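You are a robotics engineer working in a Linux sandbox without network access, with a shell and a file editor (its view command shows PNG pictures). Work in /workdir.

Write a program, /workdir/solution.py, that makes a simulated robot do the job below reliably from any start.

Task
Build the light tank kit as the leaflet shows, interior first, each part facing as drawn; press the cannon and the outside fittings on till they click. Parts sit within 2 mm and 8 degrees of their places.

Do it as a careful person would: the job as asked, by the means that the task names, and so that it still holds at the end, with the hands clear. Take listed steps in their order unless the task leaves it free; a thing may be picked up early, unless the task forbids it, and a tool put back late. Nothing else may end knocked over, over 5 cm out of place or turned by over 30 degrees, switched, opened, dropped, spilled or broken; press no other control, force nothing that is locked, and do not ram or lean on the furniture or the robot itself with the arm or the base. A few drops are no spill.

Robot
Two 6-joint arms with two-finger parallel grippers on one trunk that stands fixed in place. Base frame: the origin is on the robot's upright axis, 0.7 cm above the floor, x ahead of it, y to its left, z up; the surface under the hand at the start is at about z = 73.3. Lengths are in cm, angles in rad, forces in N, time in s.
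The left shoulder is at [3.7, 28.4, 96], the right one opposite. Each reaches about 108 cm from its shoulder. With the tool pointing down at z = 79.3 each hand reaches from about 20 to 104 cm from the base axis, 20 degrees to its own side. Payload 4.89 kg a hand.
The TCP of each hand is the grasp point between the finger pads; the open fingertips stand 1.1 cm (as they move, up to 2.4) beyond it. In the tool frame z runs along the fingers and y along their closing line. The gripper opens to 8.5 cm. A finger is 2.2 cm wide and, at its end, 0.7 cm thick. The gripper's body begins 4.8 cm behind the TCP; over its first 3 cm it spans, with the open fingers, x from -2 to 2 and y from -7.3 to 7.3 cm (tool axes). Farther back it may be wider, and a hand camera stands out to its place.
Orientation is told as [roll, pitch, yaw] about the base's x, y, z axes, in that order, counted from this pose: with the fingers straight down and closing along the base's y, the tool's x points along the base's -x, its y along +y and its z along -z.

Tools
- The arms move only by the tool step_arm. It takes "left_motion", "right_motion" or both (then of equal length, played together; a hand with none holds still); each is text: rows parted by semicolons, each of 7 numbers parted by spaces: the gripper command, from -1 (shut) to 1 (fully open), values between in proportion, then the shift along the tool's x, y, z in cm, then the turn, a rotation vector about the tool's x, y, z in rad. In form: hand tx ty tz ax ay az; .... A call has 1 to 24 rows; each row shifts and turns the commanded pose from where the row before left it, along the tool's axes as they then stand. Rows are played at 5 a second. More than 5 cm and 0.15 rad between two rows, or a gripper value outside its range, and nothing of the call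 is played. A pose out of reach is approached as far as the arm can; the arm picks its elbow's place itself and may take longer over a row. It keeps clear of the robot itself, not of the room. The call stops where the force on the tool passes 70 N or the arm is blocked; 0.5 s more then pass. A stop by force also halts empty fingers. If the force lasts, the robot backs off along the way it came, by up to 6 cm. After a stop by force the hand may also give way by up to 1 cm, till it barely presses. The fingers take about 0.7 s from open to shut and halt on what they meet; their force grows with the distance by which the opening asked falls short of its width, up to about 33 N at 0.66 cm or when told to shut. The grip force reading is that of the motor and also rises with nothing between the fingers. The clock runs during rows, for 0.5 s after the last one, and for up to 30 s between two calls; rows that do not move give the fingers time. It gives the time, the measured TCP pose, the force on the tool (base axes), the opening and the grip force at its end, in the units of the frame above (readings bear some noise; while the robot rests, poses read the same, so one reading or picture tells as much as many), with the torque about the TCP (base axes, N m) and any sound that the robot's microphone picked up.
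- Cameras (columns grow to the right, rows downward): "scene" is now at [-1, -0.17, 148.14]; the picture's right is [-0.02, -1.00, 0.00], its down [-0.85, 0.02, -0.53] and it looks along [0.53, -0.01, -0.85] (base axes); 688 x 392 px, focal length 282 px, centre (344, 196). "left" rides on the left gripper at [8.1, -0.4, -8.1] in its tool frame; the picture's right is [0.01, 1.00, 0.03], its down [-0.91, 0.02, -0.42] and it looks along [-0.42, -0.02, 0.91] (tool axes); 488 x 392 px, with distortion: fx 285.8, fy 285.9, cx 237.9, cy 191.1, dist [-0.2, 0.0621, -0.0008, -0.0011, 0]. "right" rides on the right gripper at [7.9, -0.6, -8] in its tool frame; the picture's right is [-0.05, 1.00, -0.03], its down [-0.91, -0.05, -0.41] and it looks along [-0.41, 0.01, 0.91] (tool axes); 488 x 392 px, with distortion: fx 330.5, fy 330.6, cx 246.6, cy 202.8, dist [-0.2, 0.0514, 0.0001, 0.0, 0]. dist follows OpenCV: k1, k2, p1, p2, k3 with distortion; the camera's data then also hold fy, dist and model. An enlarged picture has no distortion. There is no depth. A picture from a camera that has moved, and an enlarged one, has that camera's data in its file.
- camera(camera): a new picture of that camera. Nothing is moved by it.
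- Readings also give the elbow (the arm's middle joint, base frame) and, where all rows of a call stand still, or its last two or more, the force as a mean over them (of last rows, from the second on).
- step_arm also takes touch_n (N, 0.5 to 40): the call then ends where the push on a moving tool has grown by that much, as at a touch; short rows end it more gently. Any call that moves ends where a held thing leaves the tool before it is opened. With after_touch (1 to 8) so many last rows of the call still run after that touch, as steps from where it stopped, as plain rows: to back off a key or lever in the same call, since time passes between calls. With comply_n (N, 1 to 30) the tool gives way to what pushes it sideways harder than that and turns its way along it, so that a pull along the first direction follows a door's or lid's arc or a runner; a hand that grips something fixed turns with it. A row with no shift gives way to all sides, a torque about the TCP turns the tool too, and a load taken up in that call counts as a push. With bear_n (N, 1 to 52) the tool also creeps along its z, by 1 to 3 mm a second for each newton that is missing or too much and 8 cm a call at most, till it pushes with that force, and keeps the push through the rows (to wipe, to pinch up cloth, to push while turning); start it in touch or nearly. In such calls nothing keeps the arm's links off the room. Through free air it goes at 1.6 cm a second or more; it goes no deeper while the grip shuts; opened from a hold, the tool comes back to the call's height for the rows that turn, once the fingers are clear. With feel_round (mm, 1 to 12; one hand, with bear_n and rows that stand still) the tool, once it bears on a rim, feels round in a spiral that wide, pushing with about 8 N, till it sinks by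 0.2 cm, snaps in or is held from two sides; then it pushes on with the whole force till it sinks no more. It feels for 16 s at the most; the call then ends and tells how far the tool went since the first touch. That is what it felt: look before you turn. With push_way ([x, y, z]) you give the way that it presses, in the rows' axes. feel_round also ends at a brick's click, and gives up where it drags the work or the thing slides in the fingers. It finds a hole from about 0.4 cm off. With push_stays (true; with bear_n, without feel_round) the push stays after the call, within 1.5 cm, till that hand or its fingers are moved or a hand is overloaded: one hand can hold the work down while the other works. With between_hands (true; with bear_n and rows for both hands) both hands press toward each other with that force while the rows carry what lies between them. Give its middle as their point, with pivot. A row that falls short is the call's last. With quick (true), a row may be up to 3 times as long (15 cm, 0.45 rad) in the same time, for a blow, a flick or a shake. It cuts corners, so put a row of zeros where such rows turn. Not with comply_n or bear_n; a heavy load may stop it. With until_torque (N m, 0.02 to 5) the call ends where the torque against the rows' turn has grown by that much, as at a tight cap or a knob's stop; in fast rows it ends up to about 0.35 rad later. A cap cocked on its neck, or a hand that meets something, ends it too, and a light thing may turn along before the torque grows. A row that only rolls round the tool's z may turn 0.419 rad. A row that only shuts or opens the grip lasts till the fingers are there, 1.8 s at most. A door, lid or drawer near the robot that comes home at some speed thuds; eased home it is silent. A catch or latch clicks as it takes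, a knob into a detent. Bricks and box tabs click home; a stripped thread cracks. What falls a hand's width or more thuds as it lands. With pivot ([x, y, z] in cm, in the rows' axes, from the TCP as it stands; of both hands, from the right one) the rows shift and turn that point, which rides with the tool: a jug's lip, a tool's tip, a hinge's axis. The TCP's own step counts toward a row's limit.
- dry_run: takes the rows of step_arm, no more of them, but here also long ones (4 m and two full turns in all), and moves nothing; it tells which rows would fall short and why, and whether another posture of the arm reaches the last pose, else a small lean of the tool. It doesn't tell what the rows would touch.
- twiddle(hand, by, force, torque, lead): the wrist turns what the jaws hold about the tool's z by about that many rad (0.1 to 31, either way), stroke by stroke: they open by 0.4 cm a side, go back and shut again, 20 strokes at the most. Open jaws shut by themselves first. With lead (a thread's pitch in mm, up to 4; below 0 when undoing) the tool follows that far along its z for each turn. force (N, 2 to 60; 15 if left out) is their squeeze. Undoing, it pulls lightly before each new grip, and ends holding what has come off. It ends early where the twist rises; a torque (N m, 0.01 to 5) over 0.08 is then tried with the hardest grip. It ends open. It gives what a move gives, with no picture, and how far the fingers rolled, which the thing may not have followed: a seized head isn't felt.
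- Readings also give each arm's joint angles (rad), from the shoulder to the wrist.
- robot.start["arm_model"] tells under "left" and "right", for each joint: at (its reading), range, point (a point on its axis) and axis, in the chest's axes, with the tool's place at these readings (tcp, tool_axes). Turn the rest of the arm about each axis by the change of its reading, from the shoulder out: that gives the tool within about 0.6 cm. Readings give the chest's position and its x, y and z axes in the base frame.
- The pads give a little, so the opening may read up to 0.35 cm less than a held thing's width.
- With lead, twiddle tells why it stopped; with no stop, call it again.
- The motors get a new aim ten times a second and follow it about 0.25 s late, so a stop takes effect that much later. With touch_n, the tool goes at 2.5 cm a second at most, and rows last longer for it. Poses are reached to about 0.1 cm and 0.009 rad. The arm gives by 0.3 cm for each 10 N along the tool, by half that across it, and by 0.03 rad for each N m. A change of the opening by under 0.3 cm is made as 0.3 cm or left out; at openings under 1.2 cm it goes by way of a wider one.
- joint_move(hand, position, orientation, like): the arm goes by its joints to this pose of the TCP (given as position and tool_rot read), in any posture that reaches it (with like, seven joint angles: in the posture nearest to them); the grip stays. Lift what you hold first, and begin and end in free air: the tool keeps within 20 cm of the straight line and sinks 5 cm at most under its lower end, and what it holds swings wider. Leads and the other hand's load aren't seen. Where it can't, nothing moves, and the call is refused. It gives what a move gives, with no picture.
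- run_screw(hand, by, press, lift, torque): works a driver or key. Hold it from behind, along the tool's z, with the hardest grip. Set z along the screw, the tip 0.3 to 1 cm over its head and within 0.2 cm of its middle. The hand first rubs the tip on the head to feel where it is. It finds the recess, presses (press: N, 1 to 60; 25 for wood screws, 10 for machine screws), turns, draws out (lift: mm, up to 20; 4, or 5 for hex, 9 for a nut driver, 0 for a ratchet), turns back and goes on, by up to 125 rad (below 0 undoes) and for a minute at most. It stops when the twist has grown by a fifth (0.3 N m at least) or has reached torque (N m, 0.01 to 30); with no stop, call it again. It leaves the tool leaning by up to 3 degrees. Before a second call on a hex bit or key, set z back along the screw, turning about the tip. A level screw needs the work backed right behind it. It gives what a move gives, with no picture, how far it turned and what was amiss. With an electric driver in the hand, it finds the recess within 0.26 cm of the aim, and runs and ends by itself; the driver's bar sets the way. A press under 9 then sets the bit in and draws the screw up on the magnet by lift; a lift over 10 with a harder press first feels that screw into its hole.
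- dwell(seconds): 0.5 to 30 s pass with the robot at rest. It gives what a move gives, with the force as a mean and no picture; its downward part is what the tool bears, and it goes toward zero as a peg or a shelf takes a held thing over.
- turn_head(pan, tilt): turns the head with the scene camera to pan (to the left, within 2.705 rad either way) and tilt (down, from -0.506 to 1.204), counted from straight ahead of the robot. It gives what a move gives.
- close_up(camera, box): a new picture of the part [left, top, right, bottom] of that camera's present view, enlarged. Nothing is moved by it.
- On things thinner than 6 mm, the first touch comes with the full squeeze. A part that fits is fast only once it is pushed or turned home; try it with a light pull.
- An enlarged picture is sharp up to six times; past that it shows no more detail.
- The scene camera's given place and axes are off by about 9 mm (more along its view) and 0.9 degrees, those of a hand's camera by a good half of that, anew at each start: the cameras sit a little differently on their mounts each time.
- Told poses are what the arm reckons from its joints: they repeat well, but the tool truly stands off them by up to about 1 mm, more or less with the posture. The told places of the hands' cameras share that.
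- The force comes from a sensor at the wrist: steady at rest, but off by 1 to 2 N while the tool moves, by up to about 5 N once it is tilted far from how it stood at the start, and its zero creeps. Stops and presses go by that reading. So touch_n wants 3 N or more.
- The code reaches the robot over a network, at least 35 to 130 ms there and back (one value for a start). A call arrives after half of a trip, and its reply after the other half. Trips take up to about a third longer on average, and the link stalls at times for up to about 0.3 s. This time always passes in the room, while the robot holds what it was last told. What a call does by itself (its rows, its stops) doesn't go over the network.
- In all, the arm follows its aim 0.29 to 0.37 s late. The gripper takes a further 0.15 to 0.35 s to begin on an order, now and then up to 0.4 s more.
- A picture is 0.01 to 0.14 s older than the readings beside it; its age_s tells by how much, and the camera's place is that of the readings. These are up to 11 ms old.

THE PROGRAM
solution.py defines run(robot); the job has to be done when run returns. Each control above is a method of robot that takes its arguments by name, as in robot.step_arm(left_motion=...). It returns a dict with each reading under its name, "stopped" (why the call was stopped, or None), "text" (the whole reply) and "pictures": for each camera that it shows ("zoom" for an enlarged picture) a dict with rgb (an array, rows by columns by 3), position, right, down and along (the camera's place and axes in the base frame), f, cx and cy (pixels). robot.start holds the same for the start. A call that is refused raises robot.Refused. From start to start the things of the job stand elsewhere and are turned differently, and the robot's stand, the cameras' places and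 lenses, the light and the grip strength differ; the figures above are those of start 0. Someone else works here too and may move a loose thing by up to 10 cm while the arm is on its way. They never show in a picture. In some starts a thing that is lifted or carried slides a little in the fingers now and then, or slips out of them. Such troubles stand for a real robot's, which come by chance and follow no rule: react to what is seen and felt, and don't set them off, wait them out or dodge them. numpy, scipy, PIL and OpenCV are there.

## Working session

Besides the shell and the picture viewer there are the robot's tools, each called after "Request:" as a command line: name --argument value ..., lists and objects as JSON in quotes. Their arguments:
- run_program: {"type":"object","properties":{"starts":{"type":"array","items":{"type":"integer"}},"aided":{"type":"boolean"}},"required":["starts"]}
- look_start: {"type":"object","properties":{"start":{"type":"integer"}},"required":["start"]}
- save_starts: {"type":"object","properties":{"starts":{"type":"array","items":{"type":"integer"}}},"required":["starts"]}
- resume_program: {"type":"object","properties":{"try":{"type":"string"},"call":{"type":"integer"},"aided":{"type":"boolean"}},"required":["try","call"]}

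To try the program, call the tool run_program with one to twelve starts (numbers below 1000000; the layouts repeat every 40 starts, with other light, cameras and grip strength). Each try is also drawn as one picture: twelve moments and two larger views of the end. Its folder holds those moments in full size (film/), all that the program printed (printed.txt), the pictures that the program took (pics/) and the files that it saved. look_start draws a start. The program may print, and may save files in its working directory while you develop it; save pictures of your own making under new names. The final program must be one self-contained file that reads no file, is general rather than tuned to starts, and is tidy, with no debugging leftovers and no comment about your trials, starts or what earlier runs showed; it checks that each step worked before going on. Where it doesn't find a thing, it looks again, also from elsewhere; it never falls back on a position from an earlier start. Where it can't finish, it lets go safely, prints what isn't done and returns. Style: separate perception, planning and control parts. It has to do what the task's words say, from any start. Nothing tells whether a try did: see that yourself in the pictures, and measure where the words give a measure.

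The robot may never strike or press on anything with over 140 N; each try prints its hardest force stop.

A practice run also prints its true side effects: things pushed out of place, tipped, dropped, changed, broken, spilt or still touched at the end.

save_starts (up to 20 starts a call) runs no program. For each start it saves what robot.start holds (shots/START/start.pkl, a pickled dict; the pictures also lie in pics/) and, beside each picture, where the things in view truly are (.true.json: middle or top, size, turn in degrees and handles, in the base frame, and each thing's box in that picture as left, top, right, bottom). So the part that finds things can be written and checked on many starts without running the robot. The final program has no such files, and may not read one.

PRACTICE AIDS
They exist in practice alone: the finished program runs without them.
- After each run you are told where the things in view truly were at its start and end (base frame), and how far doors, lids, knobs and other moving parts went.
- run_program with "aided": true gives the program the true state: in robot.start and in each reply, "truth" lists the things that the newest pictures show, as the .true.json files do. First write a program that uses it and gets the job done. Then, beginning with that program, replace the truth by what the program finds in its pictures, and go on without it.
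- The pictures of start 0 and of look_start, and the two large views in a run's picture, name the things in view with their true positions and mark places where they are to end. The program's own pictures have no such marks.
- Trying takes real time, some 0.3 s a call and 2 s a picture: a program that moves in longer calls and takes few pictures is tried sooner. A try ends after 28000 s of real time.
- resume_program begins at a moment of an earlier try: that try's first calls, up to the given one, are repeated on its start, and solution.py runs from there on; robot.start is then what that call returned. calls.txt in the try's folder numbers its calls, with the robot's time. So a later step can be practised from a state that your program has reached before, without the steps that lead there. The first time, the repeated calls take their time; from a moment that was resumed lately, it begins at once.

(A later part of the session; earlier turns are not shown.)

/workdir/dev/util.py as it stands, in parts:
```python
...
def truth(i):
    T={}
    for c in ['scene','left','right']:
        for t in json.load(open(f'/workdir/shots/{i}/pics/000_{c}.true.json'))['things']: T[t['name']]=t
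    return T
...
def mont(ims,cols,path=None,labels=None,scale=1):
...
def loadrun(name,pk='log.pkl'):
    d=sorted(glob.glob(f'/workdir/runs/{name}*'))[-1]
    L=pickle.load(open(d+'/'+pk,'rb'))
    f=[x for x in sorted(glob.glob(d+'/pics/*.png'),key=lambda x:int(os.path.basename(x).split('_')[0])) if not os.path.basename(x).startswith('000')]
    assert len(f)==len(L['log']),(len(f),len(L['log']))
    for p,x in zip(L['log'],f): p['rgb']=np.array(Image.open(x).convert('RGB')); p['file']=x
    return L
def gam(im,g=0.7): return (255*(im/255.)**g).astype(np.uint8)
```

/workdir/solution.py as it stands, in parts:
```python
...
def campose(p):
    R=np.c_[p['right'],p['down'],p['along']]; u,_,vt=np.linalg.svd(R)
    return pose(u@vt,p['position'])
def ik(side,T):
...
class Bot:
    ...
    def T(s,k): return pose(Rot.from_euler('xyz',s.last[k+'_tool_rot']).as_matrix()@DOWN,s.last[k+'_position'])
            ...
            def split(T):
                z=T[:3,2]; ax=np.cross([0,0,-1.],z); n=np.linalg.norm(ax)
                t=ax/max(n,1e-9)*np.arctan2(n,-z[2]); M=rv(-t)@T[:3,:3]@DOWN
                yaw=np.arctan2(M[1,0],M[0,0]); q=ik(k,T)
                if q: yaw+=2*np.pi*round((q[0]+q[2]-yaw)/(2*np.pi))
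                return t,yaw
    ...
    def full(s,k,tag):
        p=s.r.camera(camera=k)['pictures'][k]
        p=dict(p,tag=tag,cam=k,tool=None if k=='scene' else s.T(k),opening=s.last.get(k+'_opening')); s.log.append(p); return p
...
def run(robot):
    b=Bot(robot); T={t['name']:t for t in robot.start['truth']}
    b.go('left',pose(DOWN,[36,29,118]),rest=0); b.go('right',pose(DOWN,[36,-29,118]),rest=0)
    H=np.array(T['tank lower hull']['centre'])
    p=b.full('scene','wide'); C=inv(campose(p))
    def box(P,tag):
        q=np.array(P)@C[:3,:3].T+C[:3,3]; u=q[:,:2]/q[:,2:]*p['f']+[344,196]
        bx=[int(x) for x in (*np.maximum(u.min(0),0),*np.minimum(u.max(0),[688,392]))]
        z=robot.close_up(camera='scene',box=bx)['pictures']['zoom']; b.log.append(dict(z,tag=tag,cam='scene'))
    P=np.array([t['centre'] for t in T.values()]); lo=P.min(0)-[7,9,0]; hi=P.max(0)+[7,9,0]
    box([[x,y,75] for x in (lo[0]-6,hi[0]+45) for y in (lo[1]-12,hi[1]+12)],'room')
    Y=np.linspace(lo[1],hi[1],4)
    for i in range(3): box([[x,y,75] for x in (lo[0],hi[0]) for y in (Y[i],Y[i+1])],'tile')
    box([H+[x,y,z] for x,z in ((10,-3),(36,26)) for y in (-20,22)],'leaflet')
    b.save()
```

View /workdir/dev/v/a.png

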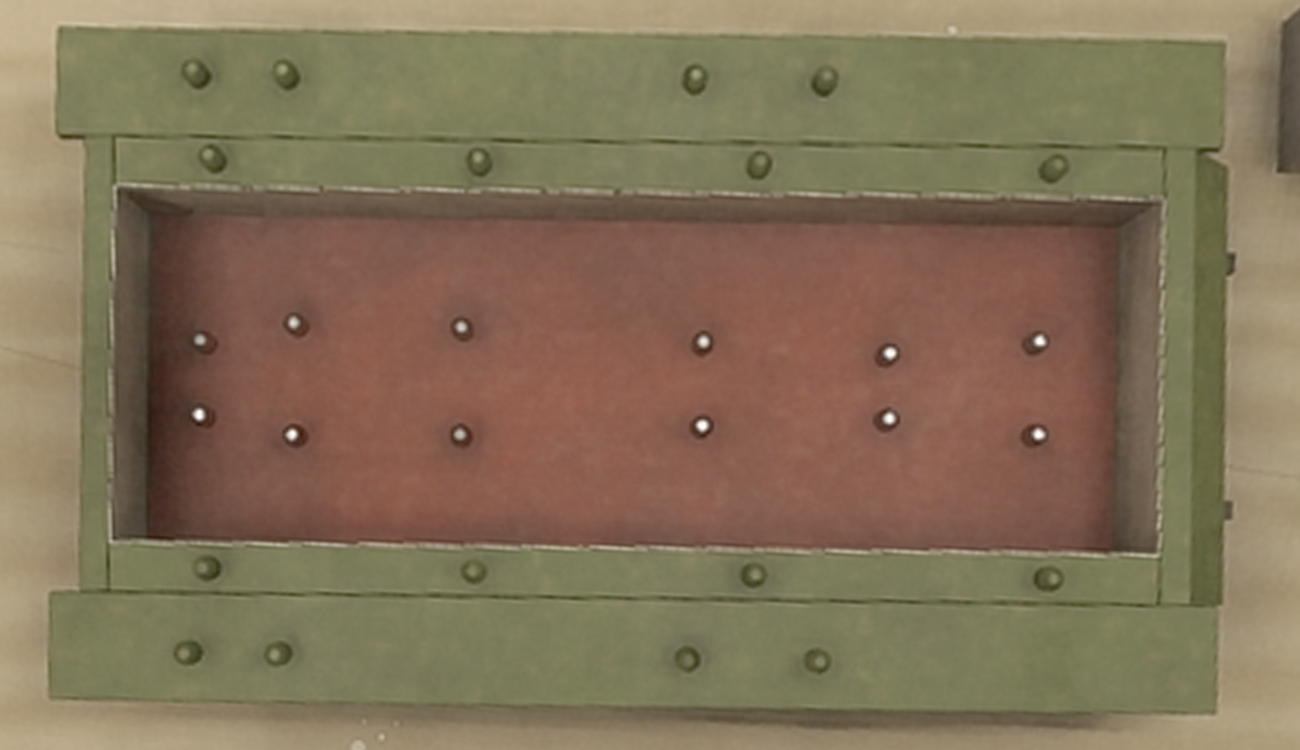

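```bash
cd /workdir/dev; mkdir -p src
cat > src/a_geometry.py <<'E'
"""Builds the light tank kit with two arms.

Sections: geometry, shapes, perception, planning, control and the job itself.
Lengths are in cm and angles in rad; a pose is a 4 x 4 matrix in the base frame.
"""
import copy
import itertools
from collections import namedtuple
from dataclasses import dataclass, field

import cv2
import numpy as np
from scipy.spatial import ConvexHull
from scipy.spatial.transform import Rotation

# ======================================================================================
# Geometry
# ======================================================================================

X, Y, Z = np.eye(3)


def unit(v):
    v = np.asarray(v, float)
    return v / np.maximum(np.linalg.norm(v, axis=-1, keepdims=True), 1e-12)


def turn(vector):
    """The rotation matrix of a rotation vector."""
    return cv2.Rodrigues(np.asarray(vector, float))[0]


def turn_vector(rotation):
    return Rotation.from_matrix(rotation[:3, :3]).as_rotvec()


def turn_between(a, b):
    """The rotation vector of the shortest turn that takes direction a to direction b."""
    axis = np.cross(a, b)
    angle = np.arctan2(np.linalg.norm(axis), np.dot(a, b))
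    if angle > np.pi - 1e-6:
        axis = np.cross(a, X if abs(a[0]) < 0.7 else Y)
    return unit(axis) * angle


def pose(rotation=None, place=(0, 0, 0)):
    result = np.eye(4)
    if rotation is not None:
        result[:3, :3] = rotation
    result[:3, 3] = place
    return result


def shift(vector):
    return pose(None, vector)


def inverse(frame):
    return pose(frame[:3, :3].T, -frame[:3, :3].T @ frame[:3, 3])


def apply(frame, points):
    return np.asarray(points) @ frame[:3, :3].T + frame[:3, 3]


def turned_about(point, vector):
    """The motion that turns by a rotation vector about a point."""
    rotation = turn(vector)
    return pose(rotation, point - rotation @ point)


def heading(direction):
    return np.arctan2(direction[1], direction[0])


def wrap(angle):
    return (angle + np.pi) % (2 * np.pi) - np.pi


class Solid:
    """A convex piece in one paint: the hull of some points."""

    def __init__(self, paint, points):
        self.paint = paint
        self.points = np.asarray(points, float)

    def moved(self, frame):
        return Solid(self.paint, apply(frame, self.points))

    def at(self, x=0.0, y=0.0, z=0.0):
        return self.moved(shift([x, y, z]))

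    def facets(self):
        """Face planes, and edges as (point, point, face, face)."""
        hull = ConvexHull(self.points)
        same = np.abs(hull.equations[:, None] - hull.equations[None]).max(2) < 1e-5
        firsts, face = np.unique(same.argmax(1), return_inverse=True)
        edges = [(corners[k - 1], corners[k - 2], face[i], face[j])
                 for i, corners in enumerate(hull.simplices)
                 for k, j in enumerate(hull.neighbors[i]) if face[i] < face[j]]
        return hull.equations[firsts], np.array(edges)


class Shape:
    """A rigid thing made of convex solids."""

    CREASE = np.cos(np.radians(33))

    def __init__(self, solids):
        self.paints = [solid.paint for solid in solids]
        self.planes, edges, normals, count = [], [], [], 0
        for solid in solids:
            planes, solid_edges = solid.facets()
            self.planes.append(planes)
            edges.append(solid_edges[:, :2] + count)
            normals.append(planes[solid_edges[:, 2:], :3])
            count += len(solid.points)
        self.points = np.vstack([solid.points for solid in solids])
        self.edges = np.vstack(edges)
        self.edge_normals = np.vstack(normals)
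        self.creased = (self.edge_normals[:, 0] * self.edge_normals[:, 1]).sum(1) < self.CREASE
        self.bounds = np.array([[solid.points.min(0), solid.points.max(0)] for solid in solids])

    def scaled(self, factor):
        other = copy.copy(self)
        other.points, other.bounds = self.points * factor, self.bounds * factor
        other.planes = [planes * [1, 1, 1, factor] for planes in self.planes]
        return other

    @property
    def low(self):
        return self.bounds[:, 0].min(0)

    @property
    def high(self):
        return self.bounds[:, 1].max(0)

    @property
    def middle(self):
        return (self.low + self.high) / 2

    @property
    def radius(self):
        return np.linalg.norm(self.high - self.low) / 2

    def cast(self, eye, rays):
        """For unit rays from the eye: distance to the first hit, its solid (or -1) and normal."""
        distance = np.full(len(rays), np.inf)
        solid = np.full(len(rays), -1)
        normal = np.zeros((len(rays), 3))
        middles = self.bounds.mean(1) - eye
        radii = np.linalg.norm(self.bounds[:, 1] - self.bounds[:, 0], axis=1) / 2
        near = (middles @ rays.T) ** 2 > ((middles ** 2).sum(1) - radii ** 2)[:, None]
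        for index in np.flatnonzero(near.any(1)):
            planes, which = self.planes[index], np.flatnonzero(near[index])
            slope = planes[:, :3] @ rays[which].T + 1e-12
            along = -(planes[:, :3] @ eye + planes[:, 3])[:, None] / slope
            entries = np.where(slope < 0, along, -np.inf)
            enter = entries.max(0)
            leave = np.where(slope > 0, along, np.inf).min(0)
            hit = (enter < leave) & (enter > 0) & (enter < distance[which])
            which = which[hit]
            distance[which], solid[which] = enter[hit], index
            normal[which] = planes[entries[:, hit].argmax(0), :3]
        return distance, solid, normal

    def distance(self, points, limit):
        """How far the points are from the shape at least, up to a limit; below 0 inside it."""
        result = np.full(len(points), float(limit))
        near = ((points[None] > self.bounds[:, :1] - limit)
                & (points[None] < self.bounds[:, 1:] + limit)).all(2)
        for index in np.flatnonzero(near.any(1)):
            planes, which = self.planes[index], near[index]
            outside = (points[which] @ planes[:, :3].T + planes[:, 3]).max(1)
            result[which] = np.minimum(result[which], outside)
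        return result

    def outline(self, eye, spacing, aside):
        """Points on the edges that show from the eye, their directions and how plainly they show.

        An edge shows if the surfaces a little aside of it differ in paint, slope or depth.
        """
        start, end = self.points[self.edges[:, 0]], self.points[self.edges[:, 1]]
        facing = np.einsum('efk,ek->ef', self.edge_normals, eye - start) > 0
        shown = np.flatnonzero((facing[:, 0] != facing[:, 1]) | (self.creased & facing.all(1)))
        start, span = start[shown], (end - start)[shown]
        length = np.linalg.norm(np.cross(span, unit(start - eye)), axis=1)
        ends = np.cumsum(length)
        stops = np.arange(spacing / 2, ends[-1], spacing)
        edge = np.searchsorted(ends, stops)
        share = 1 - (ends[edge] - stops) / length[edge]
        points, tangents = start[edge] + share[:, None] * span[edge], unit(span[edge])
        across = unit(np.cross(tangents, points - eye)) * aside
        rays = unit(np.vstack([points, points + across, points - across]) - eye)
        depth, solid, normal = (a.reshape(3, len(points), *a.shape[1:]) for a in self.cast(eye, rays))
        depth = np.minimum(depth, 1e4)
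        paint = np.array([self.paints.index(p) for p in self.paints] + [-1])[solid]
        plain = np.select([paint[1] != paint[2], (normal[1] * normal[2]).sum(1) < self.CREASE,
                           np.abs(depth[1] - depth[2]) > 0.3 + 8 * aside], [1.0, 0.6, 0.3], 0.0)
        keep = (plain > 0) & (depth[0] > np.linalg.norm(points - eye, axis=1) - 0.03)
        keep &= solid[1:].max(0) >= 0
        self.sampled = self.edges[shown[edge]][keep], share[keep]  # DEV
        return points[keep], tangents[keep], plain[keep]


@dataclass(eq=False)
class Body:
    """A shape at a pose."""
    shape: Shape
    pose: np.ndarray

    @property
    def middle(self):
        return apply(self.pose, self.shape.middle)

    @property
    def points(self):
        return apply(self.pose, self.shape.points)

    def moved(self, motion):
        return Body(self.shape, motion @ self.pose)

    def cast(self, eye, rays):
        return self.shape.cast(apply(inverse(self.pose), eye), rays @ self.pose[:3, :3])

    def hides(self, eye, points):
        """Which of the points it hides from the eye."""
        reach = np.linalg.norm(points - eye, axis=1)
        return self.cast(eye, unit(points - eye))[0] < reach - 0.05

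    def distance(self, points, limit):
        return self.shape.distance(apply(inverse(self.pose), points), limit)


E
cat > src/b_solids.py <<'E'
# ======================================================================================
# Shapes: the kit at its nominal size (x forward, z up, a part's foot at z = 0)
# ======================================================================================

SIDES = (-1, 1)


def block(paint, x, y, z):
    """A box; each extent is a (low, high) pair or a half width."""
    spans = [(-e, e) if np.isscalar(e) else e for e in (x, y, z)]
    return Solid(paint, list(itertools.product(*spans)))


def cushion(paint, x, y, z, radius):
    """A box with rounded edges."""
    corners = block(paint, x, y, z).points
    outward = np.sign(corners - corners.mean(0))
    octant = unit([d for d in itertools.product(range(4), repeat=3) if sum(d) == 3])
    return Solid(paint, (corners[:, None] + radius * outward[:, None] * (octant - 1)).reshape(-1, 3))


def lathe(paint, profile, axis=Z, facets=24):
    """A body of revolution from (radius, place along the axis) pairs."""
    angles = np.arange(facets) * 2 * np.pi / facets
    points = [(r * np.cos(a), r * np.sin(a), h) for r, h in profile for a in angles]
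    return Solid(paint, points).moved(pose(turn(turn_between(Z, axis))))


def rod(paint, radius, low, high, axis=Z, facets=24):
    return lathe(paint, [(radius, low), (radius, high)], axis, facets)


def wedge(paint, section, y):
    """A section in x and z, drawn out along y."""
    return Solid(paint, [(a, b, c) for a, c in section for b in ((-y, y) if np.isscalar(y) else y)])


E
cat > src/d_fitting.py <<'E'
# ======================================================================================
# Perception: fitting shapes to the edges in pictures
# ======================================================================================

def camera_frame(picture):
    """The camera pose that a picture's data tell."""
    u, _, vt = np.linalg.svd(np.column_stack([picture['right'], picture['down'], picture['along']]))
    return pose(u @ vt, picture['position'])


class View:
    """A picture without distortion and the pose of its camera."""

    def __init__(self, picture, mount_error=None, blockers=()):
        self.told = camera_frame(picture)
        self.frame = self.told if mount_error is None else self.told @ mount_error
        self.focal = picture['f']
        self.centre = np.array([picture['cx'], picture['cy']]) - 0.5
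        self.rgb = np.asarray(picture['rgb'], np.float32)
        self.size = np.array(self.rgb.shape[1::-1])
        self.tones = cv2.GaussianBlur(np.log(self.rgb + 25), (0, 0), 0.9)
        self.grain = max(np.median(np.linalg.norm(np.diff(self.tones[::4], axis=1), axis=2)), 0.004)
        self.blockers = list(blockers)

    @property
    def eye(self):
        return self.frame[:3, 3]

    def project(self, points):
        local = apply(inverse(self.frame), points)
        return local[..., :2] / np.maximum(local[..., 2:], 1e-3) * self.focal + self.centre

    def rays(self, pixels):
        flat = (np.asarray(pixels, float) - self.centre) / self.focal
        return unit(np.concatenate([flat, np.ones_like(flat[..., :1])], -1)) @ self.frame[:3, :3].T

    def on_level(self, pixels, level):
        """Where the pixels' rays meet a level plane."""
        rays = self.rays(pixels)
        return self.eye + rays * (level - self.eye[2]) / np.minimum(rays[..., 2:], -1e-3)

    def shows(self, pixels, margin=2):
        return ((pixels >= margin) & (pixels <= self.size - 1 - margin)).all(-1)

    def pixels_per_cm(self, point):
        return self.focal / max(apply(inverse(self.frame), point)[2], 1.0)

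    def hidden(self, points, others):
        result = np.zeros(len(points), bool)
        for other in (*others, *self.blockers):
            result |= other.hides(self.eye, points)
        return result


def sample(image, pixels):
    """The image's values at a (rows, columns, 2) array of places."""
    return cv2.remap(image, pixels.astype(np.float32), None, cv2.INTER_LINEAR,
                     borderMode=cv2.BORDER_REPLICATE)


class EdgeMatch:
    """The picture's edges that run beside a body's edges, within some reach (cm).

    For each of the body's edge points it holds a few offsets (pixels) with their strengths,
    and the gradient of the offset by the point's place.
    """

    CHOICES = 5

    def __init__(self, body, view, reach, others=(), gap=6):
        self.scale = view.pixels_per_cm(body.middle)
        eye = apply(inverse(body.pose), view.eye)
        points, tangents, plain = body.shape.outline(eye, gap / self.scale, 1.5 / self.scale)
        points, tangents = apply(body.pose, points), tangents @ body.pose[:3, :3].T
        keep = view.shows(view.project(points), 4)
        keep[keep] = ~view.hidden(points[keep], others)
        self.sampled = [a[keep] for a in body.shape.sampled]  # DEV
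        self.points, self.plain = points[keep], plain[keep]
        self.pixels = view.project(self.points)
        along = unit(view.project(self.points + 0.01 * tangents[keep]) - self.pixels)
        self.normals = along[:, ::-1] * [1, -1]
        local = apply(inverse(view.frame), self.points)
        depthwise = -(self.normals * local[:, :2]).sum(1) / local[:, 2]
        self.gradients = (np.column_stack([self.normals, depthwise]) * view.focal
                          / local[:, 2:]) @ view.frame[:3, :3].T
        self.reach = max(reach * self.scale, 3.0)
        self.offsets = self.strengths = np.zeros((0, self.CHOICES))
        if len(self.points):
            self._scan(view, along)

    def _scan(self, view, along):
        steps = np.arange(-np.ceil(self.reach) - 2, np.ceil(self.reach) + 3)
        line = self.pixels[:, None] + steps[:, None] * self.normals[:, None]
        before, middle, after = (sample(view.tones, line + k * along[:, None]) for k in (-2, 0, 2))
        mean = (before + middle + after) / 3
        rise = np.linalg.norm(mean[:, 2:] - mean[:, :-2], axis=2) / 2
        drift = np.linalg.norm(after - before, axis=2)[:, 2:-2] / 4
        left, peak, right = rise[:, :-2], rise[:, 1:-1], rise[:, 2:]
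        clear = np.maximum(peak - 1.5 * drift - view.grain, 0)
        strength = clear / (clear + 2 * view.grain) * ((peak > left) & (peak >= right))
        offset = steps[2:-2] + 0.5 * (right - left) / np.maximum(2 * peak - left - right, 1e-6)
        best = np.argsort(-strength * (2 * self.reach - np.abs(steps[2:-2])), axis=1)[:, :self.CHOICES]
        self.strengths = np.take_along_axis(strength, best, 1)
        self.offsets = np.take_along_axis(np.where(strength > 0, offset, 0), best, 1)

    def motion_slopes(self, pivot):
        """How the edge points move across their edges as the body turns about a pivot and shifts."""
        return np.hstack([np.cross(self.points - pivot, self.gradients), self.gradients])

    def found(self, within=0.025):
        """For each edge point, how surely the picture has an edge there (0 to 1)."""
        width = max(within * self.scale, 1.0)
        near = np.exp(-0.5 * (self.offsets / width) ** 2)
        return (np.minimum(self.strengths * 2.5, 1) * near).max(1, initial=0)


def solve_edges(matches, slopes, stiffness, rest):
    """The step of the parameters that lays the edges on the picture's, and its information matrix.

    Each point is drawn to the nearby edges through a window that narrows; springs of the
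    given stiffness draw the step toward rest.
    """
    slopes = np.vstack(slopes)
    offsets = np.vstack([m.offsets for m in matches])
    strengths = np.vstack([m.strengths for m in matches])
    plain = np.concatenate([m.plain for m in matches])
    reach = np.concatenate([np.full(len(m.plain), m.reach) for m in matches])
    step = np.zeros(slopes.shape[1])
    for share in (0.5, 0.5, 0.4, 0.3, 0.25, 0.2, 0.2):
        window = np.maximum(share * reach, 0.9)
        weights = strengths * np.exp(-0.5 * ((offsets - (slopes @ step)[:, None]) / window[:, None]) ** 2)
        total = weights.sum(1) + 1e-9
        aims = (weights * offsets).sum(1) / total
        weighted = slopes.T * (plain * total / (total + 0.15) / window ** 2)
        information = weighted @ slopes + stiffness
        step = np.linalg.solve(information, weighted @ aims + stiffness @ rest)
    return step, information


FREE = np.array([0.2, 0.2, 0.3, 1.0, 1.0, 0.5])
LEVEL = np.array([0.001, 0.001, 0.3, 1.0, 1.0, 0.5])


def fit(body, views, others=(), reaches=(0.5, 0.25, 0.1, 0.05), slack=FREE, gap=6):
    """The body moved onto its edges in the views; slack tells how freely it turns and shifts."""
    first, stiffness = body, np.diag(1 / np.square(slack))
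    for reach in reaches:
        matches = [EdgeMatch(body, view, reach, others, gap) for view in views]
        pivot = body.middle
        rest = np.r_[turn_vector(first.pose @ inverse(body.pose)), first.middle - pivot]
        step, _ = solve_edges(matches, [m.motion_slopes(pivot) for m in matches], stiffness, rest)
        body = body.moved(shift(step[3:]) @ turned_about(pivot, step[:3]))
    return body


def edge_share(body, views, others=(), gap=6):
    """The share of the body's visible edges that the views show."""
    matches = [EdgeMatch(body, view, 0.06, others, gap) for view in views]
    return sum(m.found() @ m.plain for m in matches) / (sum(m.plain.sum() for m in matches) + 3)


def fit_with_mounts(body, views_by_camera, errors, reaches, looseness=(0.012, 0.7)):
    """Fits a level body, its size and the cameras' errors on their mounts, all at once.

    Returns the body and the errors; the views' frames are corrected in place.
    """
    cameras, errors = list(views_by_camera), dict(errors)
    slack = np.r_[0.0003, 0.0003, 1, 5, 5, 5, 0.1, np.tile(np.repeat(looseness, 3) / 8, len(cameras))]
    for reach in reaches:
        matches, slopes, pivot = [], [], body.middle
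        rest = np.zeros(len(slack))
        rest[:3] = turn_between(body.pose[:3, 2], Z)
        for index, camera in enumerate(cameras):
            columns = slice(7 + 6 * index, 13 + 6 * index)
            rest[columns] = -np.r_[turn_vector(errors[camera]), errors[camera][:3, 3]]
            for view in views_by_camera[camera]:
                view.frame = view.told @ errors[camera]
                match = EdgeMatch(body, view, reach)
                rows = np.zeros((len(match.points), len(slack)))
                rows[:, :6] = match.motion_slopes(pivot)
                rows[:, 6] = ((match.points - pivot) * match.gradients).sum(1)
                rows[:, columns] = -match.motion_slopes(view.eye) @ np.kron(np.eye(2), view.frame[:3, :3])
                matches.append(match)
                slopes.append(rows)
        step, _ = solve_edges(matches, slopes, np.diag(1 / slack ** 2), rest)
        grown = Body(body.shape.scaled(1 + step[6]), body.pose)
        body = grown.moved(shift(step[3:6]) @ turned_about(pivot, step[:3]) @ shift(pivot - grown.middle))
        for camera, change in zip(cameras, step[7:].reshape(-1, 6)):
            errors[camera] = errors[camera] @ pose(turn(change[:3]), change[3:])
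            for view in views_by_camera[camera]:
                view.frame = view.told @ errors[camera]
    return body, errors


E
cat > shapes.tmpl <<'E'
def peg(x, y, z, paint='green'):
    return lathe(paint, [($pr=0.25, 0), ($pr, $ph=0.4), ($pt=0.1, 0.6)], facets=12).at(x, y, z)


def hull_solids():
    top, floor = 4.4, $fl=1.6
    solids = [block('primer', $ix=10.65, $iy=3.6, (0.8, floor)),
              wedge('green', [($ox=11.25, 1.0), ($ox, top), ($nx=12.3, $nz=3.2)], $oy=4.7)]
    for side in SIDES:
        solids += [block('green', (side * $ix, side * $ox), $oy, (0.8, top)),
                   block('green', $ix, (side * $iy, side * $oy), (0.8, top)),
                   block('lining', (side * $ix, side * ($ix - 0.02)), $iy, (floor, top)),
                   block('lining', $ix, (side * $iy, side * ($iy - 0.02)), (floor, top)),
                   block('green', ($fa=-11.85, $fb=11.85), (side * $oy, side * 6.8), ($fz=4.2, top)),
                   wedge('track', [(-8.8, 0), (8.8, 0), (11.6, 2.2), (11.4, 3.6), (-11.4, 3.6), (-11.6, 2.2)],
                         (side * 4.8, side * 6.6))]
        solids += [peg(x, side * $dy=4.15, top) for x in ($-8.6, $-3.25, $2.35, $8.25)]
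        solids += [peg(x, side * $5.85, top) for x in ($-9.0, $-7.2, $1.05, $3.65)]
        solids += [peg(x, side * y, floor, 'steel') for x, y in (
            ($-9.45, $0.8), ($-7.45, $1.2), ($-3.8, $1.15), ($1.37, $0.9), ($5.4, $0.7), ($8.6, $1.0))]
    return solids


E
cat > lib.py <<'E'
import re,sys
from util import *
def source(*pre): return ''.join(open(f).read() for f in sorted(glob.glob('/workdir/dev/src/*.py')) if not pre or os.path.basename(f)[0] in pre)
open('/tmp/all_src.py','w').write(source())
exec(compile(source(),'/tmp/all_src.py','exec'))
SCALES=np.load('/workdir/dev/scales.npy')*1.004
np.set_printoptions(suppress=True,precision=3,linewidth=170)
def draw(view,bodies,others=(),g=.7,k=1):
    im=np.ascontiguousarray(gam(view.rgb,g))
    if k!=1: im=cv2.resize(im,None,fx=k,fy=k,interpolation=cv2.INTER_CUBIC)
    for b in bodies:
        m=EdgeMatch(b,view,0.06,[o for o in others if o is not b],gap=4)
        for p,f in zip(m.pixels,m.found()):
            cv2.circle(im,tuple(np.round(((p+.5)*k-.5)*16).astype(int)),14,(0,255,0) if f>.5 else (255,0,255),-1,cv2.LINE_AA,4)
    return im
def truepose(t,shape): 
    R=turn(Z*np.radians(t['yaw'])); return pose(R,np.array(t['centre'])-R@shape.middle)
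E
cat > fitshapes.py <<'E'
from lib import *
PAT=re.compile(r'\$(?:([a-z]\w*)(?:=(-?\d+\.?\d*))?|(-?\d+\.?\d*))')
class Tmpl:
    def __init__(s,name):
        s.all=open('shapes.tmpl').read(); s.name=name
        blocks=re.split(r'(?m)^(?=def )',s.all); s.blocks=blocks
        s.free=[i for i,b in enumerate(blocks) if b.startswith(f'def {name}_solids') or (name=='hull' and b.startswith('def peg'))]
        s.keys=[];s.val={}
        for i,b in enumerate(blocks):
            for m in PAT.finditer(b):
                k=(i,m[1] or m.start())
                if m[2] or m[3]:
                    s.val[k]=float(m[2] or m[3])
                    if i in s.free: s.keys.append(k)
        s.x=np.array([s.val[k] for k in s.keys])
    def text(s,x,keep=False,nd=None):
        v=dict(s.val); v.update(zip(s.keys,x)); out=''
        for i,b in enumerate(s.blocks):
            def f(m):
                a=float(v[(i,m[1] or m.start())]); a=repr(round(a,nd)+0. if nd else a)
                if not keep: return a
                return '$'+a if not m[1] else ('$'+m[1]+('='+a if m[2] else ''))
            out+=PAT.sub(f,b)
        return out
    def solids(s,x):
        g=dict(globals()); exec(s.text(x),g); return g[s.name+'_solids']()
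    def save(s):
        open('shapes.tmpl','w').write(s.text(s.x,True,2)); open('src/c_shapes.py','w').write(s.text(s.x,False,2))
def fitshape(name,groups,reaches=(.3,.2,.12,.08,.05,.05),sig=.15,zs=.01):
    "groups: [pose, scale, views, others]"
    t=Tmpl(name); x0=t.x.copy(); n=len(x0)
    for reach in reaches:
        sol=t.solids(t.x); sh=Shape(sol)
        D=np.array([(np.vstack([q.points for q in t.solids(t.x+1e-4*e)])-sh.points)/1e-4 for e in np.eye(n)]).reshape(n,len(sh.points),3)
        M=[];J=[];sl=[sig/4]*n;rest=list(x0-t.x)
        for gi,g in enumerate(groups):
            b=Body(sh.scaled(g['s']),g['T']); g.setdefault('T0',g['T'])
            lv=g.get('level',True)
            sl+=[.0002 if lv else .1]*2+[.3,1,1,zs/4 if lv else 1]; rest+=[*turn_vector(g['T0']@inverse(g['T'])),*(g['T0']-g['T'])[:3,3]]
            for v in g['views']:
                m=EdgeMatch(b,v,reach,g.get('others',()),gap=4); e,sh_=m.sampled
                dP=(D[:,e[:,0]]*(1-sh_)[:,None]+D[:,e[:,1]]*sh_[:,None])@b.pose[:3,:3].T*g['s']
                r=np.zeros((len(e),n+6*len(groups))); r[:,:n]=(dP*m.gradients).sum(2).T; r[:,n+6*gi:n+6*gi+6]=m.motion_slopes(b.pose[:3,3])
                M.append(m);J.append(r)
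        st,info=solve_edges(M,J,np.diag(1/np.square(sl)),np.array(rest))
        t.x=t.x+st[:n]
        for g,d in zip(groups,st[n:].reshape(-1,6)): g['T']=shift(d[3:])@turned_about(g['T'][:3,3],d[:3])@g['T']
    sh=Shape(t.solids(t.x))
    for g in groups: g['body']=Body(sh.scaled(g['s']),g['T'])
    print(name,' '.join(f"{k[1] if isinstance(k[1],str) else ''}:{a:g}>{b:.3f}" for k,a,b in zip(t.keys,x0,t.x)),'share',[round(edge_share(g['body'],g['views'],g.get('others',())),2) for g in groups])
    return t
E
cat > t1.py <<'E'
from fitshapes import *
import time
L=loadrun('004')['log']; T=truth(0)
t=Tmpl('hull'); sh=Shape(t.solids(t.x)).scaled(SCALES[0])
V={k:[View(p) for p in L if p['tag']=='hull' and p['cam']==k] for k in('left','right')}
b=Body(sh,truepose(T['tank lower hull'],sh)); E={k:np.eye(4) for k in V}
for it in range(3):
    t0=time.time()
    b,E=fit_with_mounts(b,V,E,(1.2,.8,.5,.3,.15,.08) if it==0 else (.2,.1,.06))
    s=b.shape.high[1]/6.8
    print(time.time()-t0,s,SCALES[0],b.middle,b.pose[2,3],np.degrees(turn_vector(b.pose)),{k:np.r_[np.degrees(turn_vector(e)),e[:3,3]] for k,e in E.items()})
    g=dict(T=b.pose,s=s,views=V['left']+V['right'])
    t=fitshape('hull',[g],(.4,.2,.1) if it==0 else (.1,.06)); t.save(); b=g['body']
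pickle.dump((E,b.pose,s),open('cal0.pkl','wb'))
print([round(edge_share(b,[v]),2) for v in g['views']])
mont([draw(g['views'][i],[b]) for i in (1,5,6,12,22,26)],3,'v/a.png')
E
python3 t1.py
```

```text
2.3662667274475098 1.0482714756828524 1.0509566513167385 [49.216 -0.575 76.726] 74.10536114424649 [  0.076  -0.06  -86.409] {'left': array([-0.178,  0.177, -0.305, -0.121, -0.144, -0.583]), 'right': array([ 0.494, -0.304, -0.132,  0.077, -0.138, -0.123])}
hull pr:0.25>0.256 ph:0.4>0.353 pt:0.1>0.101 fl:1.6>1.644 ix:10.65>10.632 iy:3.6>3.579 ox:11.25>11.263 nx:12.3>12.439 nz:3.2>2.989 oy:4.7>4.633 fa:-11.85>-11.877 fb:11.85>11.845 fz:4.2>4.363 dy:4.15>4.125 :-8.6>-8.625 :-3.25>-3.240 :2.35>2.392 :8.25>8.338 :5.85>5.838 :-9>-8.977 :-7.2>-7.165 :1.05>1.082 :3.65>3.703 :-9.45>-9.368 :0.8>0.806 :-7.45>-7.360 :1.2>1.209 :-3.8>-3.738 :1.15>1.159 :1.37>1.485 :0.9>0.905 :5.4>5.508 :0.7>0.703 :8.6>8.722 :1>1.003 share [np.float64(0.77)]
1.0145244598388672 1.0449573873247826 1.0509566513167385 [49.231 -0.62  76.735] 74.12239783724685 [  0.024  -0.062 -86.466] {'left': array([-0.137,  0.225, -0.213, -0.165, -0.122, -0.46 ]), 'right': array([ 0.606, -0.292, -0.058,  0.063, -0.061, -0.023])}
hull pr:0.26>0.255 ph:0.35>0.370 pt:0.1>0.098 fl:1.64>1.652 ix:10.63>10.623 iy:3.58>3.571 ox:11.26>11.259 nx:12.44>12.435 nz:2.99>2.997 oy:4.63>4.630 fa:-11.88>-11.870 fb:11.84>11.838 fz:4.36>4.371 dy:4.13>4.122 :-8.63>-8.618 :-3.24>-3.236 :2.39>2.394 :8.34>8.333 :5.84>5.833 :-8.98>-8.972 :-7.17>-7.160 :1.08>1.085 :3.7>3.704 :-9.37>-9.360 :0.81>0.805 :-7.36>-7.351 :1.21>1.208 :-3.74>-3.733 :1.16>1.158 :1.48>1.487 :0.91>0.905 :5.51>5.505 :0.7>0.704 :8.72>8.718 :1>1.004 share [np.float64(0.78)]
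0.9642939567565918 1.045520342370852 1.0509566513167385 [49.234 -0.621 76.735] 74.1211358811803 [  0.021  -0.059 -86.447] {'left': array([-0.133,  0.229, -0.227, -0.167, -0.118, -0.454]), 'right': array([ 0.621, -0.253, -0.057,  0.038, -0.047, -0.027])}
hull pr:0.26>0.248 ph:0.37>0.407 pt:0.1>0.098 fl:1.65>1.656 ix:10.62>10.614 iy:3.57>3.568 ox:11.26>11.252 nx:12.43>12.427 nz:3>3.003 oy:4.63>4.627 fa:-11.87>-11.862 fb:11.84>11.831 fz:4.37>4.377 dy:4.12>4.120 :-8.62>-8.612 :-3.24>-3.232 :2.39>2.393 :8.33>8.327 :5.83>5.829 :-8.97>-8.964 :-7.16>-7.154 :1.09>1.087 :3.7>3.701 :-9.36>-9.355 :0.81>0.804 :-7.35>-7.348 :1.21>1.207 :-3.73>-3.729 :1.16>1.156 :1.49>1.487 :0.91>0.906 :5.51>5.502 :0.7>0.703 :8.72>8.713 :1>1.004 share [np.float64(0.78)]
[np.float64(0.85), np.float64(0.86), np.float64(0.88), np.float64(0.81), np.float64(0.8), np.float64(0.81), np.float64(0.8), np.float64(0.81), np.float64(0.8), np.float64(0.82), np.float64(0.82), np.float64(0.79), np.float64(0.77), np.float64(0.76), np.float64(0.77), np.float64(0.82), np.float64(0.83), np.float64(0.84), np.float64(0.76), np.float64(0.83), np.float64(0.85), np.float64(0.75), np.float64(0.72), np.float64(0.76), np.float64(0.72), np.float64(0.76), np.float64(0.7), np.float64(0.73), np.float64(0.75), np.float64(0.69), np.float64(0.68), np.float64(0.73), np.float64(0.72), np.float64(0.72), np.float64(0.74), np.float64(0.8)]
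```

View /workdir/dev/v/a.png

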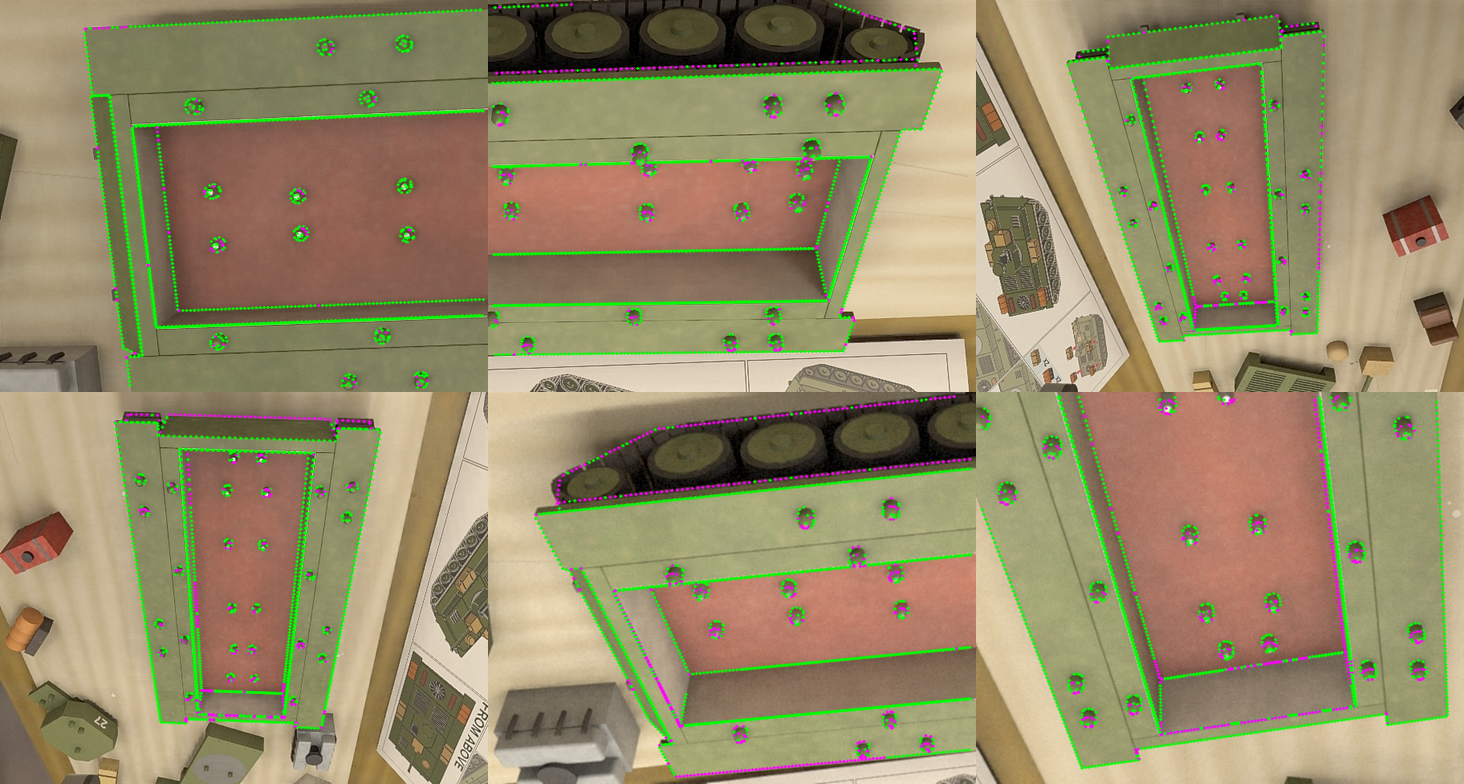

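```bash
cd /workdir/dev; python3 - <<'E'
import re
s=open('src/d_fitting.py').read()
s=s.replace("cv2.GaussianBlur(np.log(self.rgb + 25), (0, 0), 0.9)","cv2.GaussianBlur(self.rgb, (0, 0), 0.9)").replace("axis=2)), 0.004)","axis=2)), 0.5)")
open('src/d_fitting.py','w').write(s)
s=open('shapes.tmpl').read()
s=re.sub(r'\$fz=[\d.]+','$fz=4.1',s).replace('- 0.02','- 0.005').replace("(0.8, top)","(1.0, top)").replace("(0.8, floor)","(1.0, floor)")
open('shapes.tmpl','w').write(s)
E
cat > t2.py <<'E'
from lib import *
L=loadrun('004')['log']; T=truth(0); E,_,_=pickle.load(open('cal0.pkl','rb')); s=SCALES[0]
def ortho(i,n,h,hx,hy,r,side=None):
    p=L[i]; v=View(p,E[p['cam']]); t=T[n]; c=t['centre']
    A,B=np.meshgrid(np.arange(-hx*r,hx*r)/r,-np.arange(-hy*r,hy*r)/r)
    Q=np.dstack([A,B,0*A+h]) if side is None else np.dstack([A,0*A+h,B+2]) if side=='y' else np.dstack([0*A+h,A,B+2])
    P=Q*s@turn(Z*np.radians(t['yaw'])).T+[c[0],c[1],t['foot_top_z'][0]-.05]
    im=np.ascontiguousarray(gam(sample(v.rgb,v.project(P)),.6))
    for x in range(-6,7):
        for y in range(-6,7): cv2.circle(im,(int((x+hx)*r),int((y+hy)*r)),3 if x==y==0 else 1,(255,0,0),-1)
    return im
mont([ortho(42,'tank nose deck',1.8,5,5,40),ortho(45,'tank grille deck',1.8,5,5,40),ortho(99,'tank turret deck',1.8,5,5,40),ortho(103,'tank exhaust deck',1.8,5,5,40),
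ortho(107,'tank turret',2.7,5,5,40),ortho(49,'model cannon',1.8,5,5,40),ortho(43,'tank nose deck',2.9,5,5,40,'x'),ortho(110,'tank turret',-2.8,5,5,40,'y')],4,'v/a.png')
E
python3 t2.py
```

```text
(no output)
```

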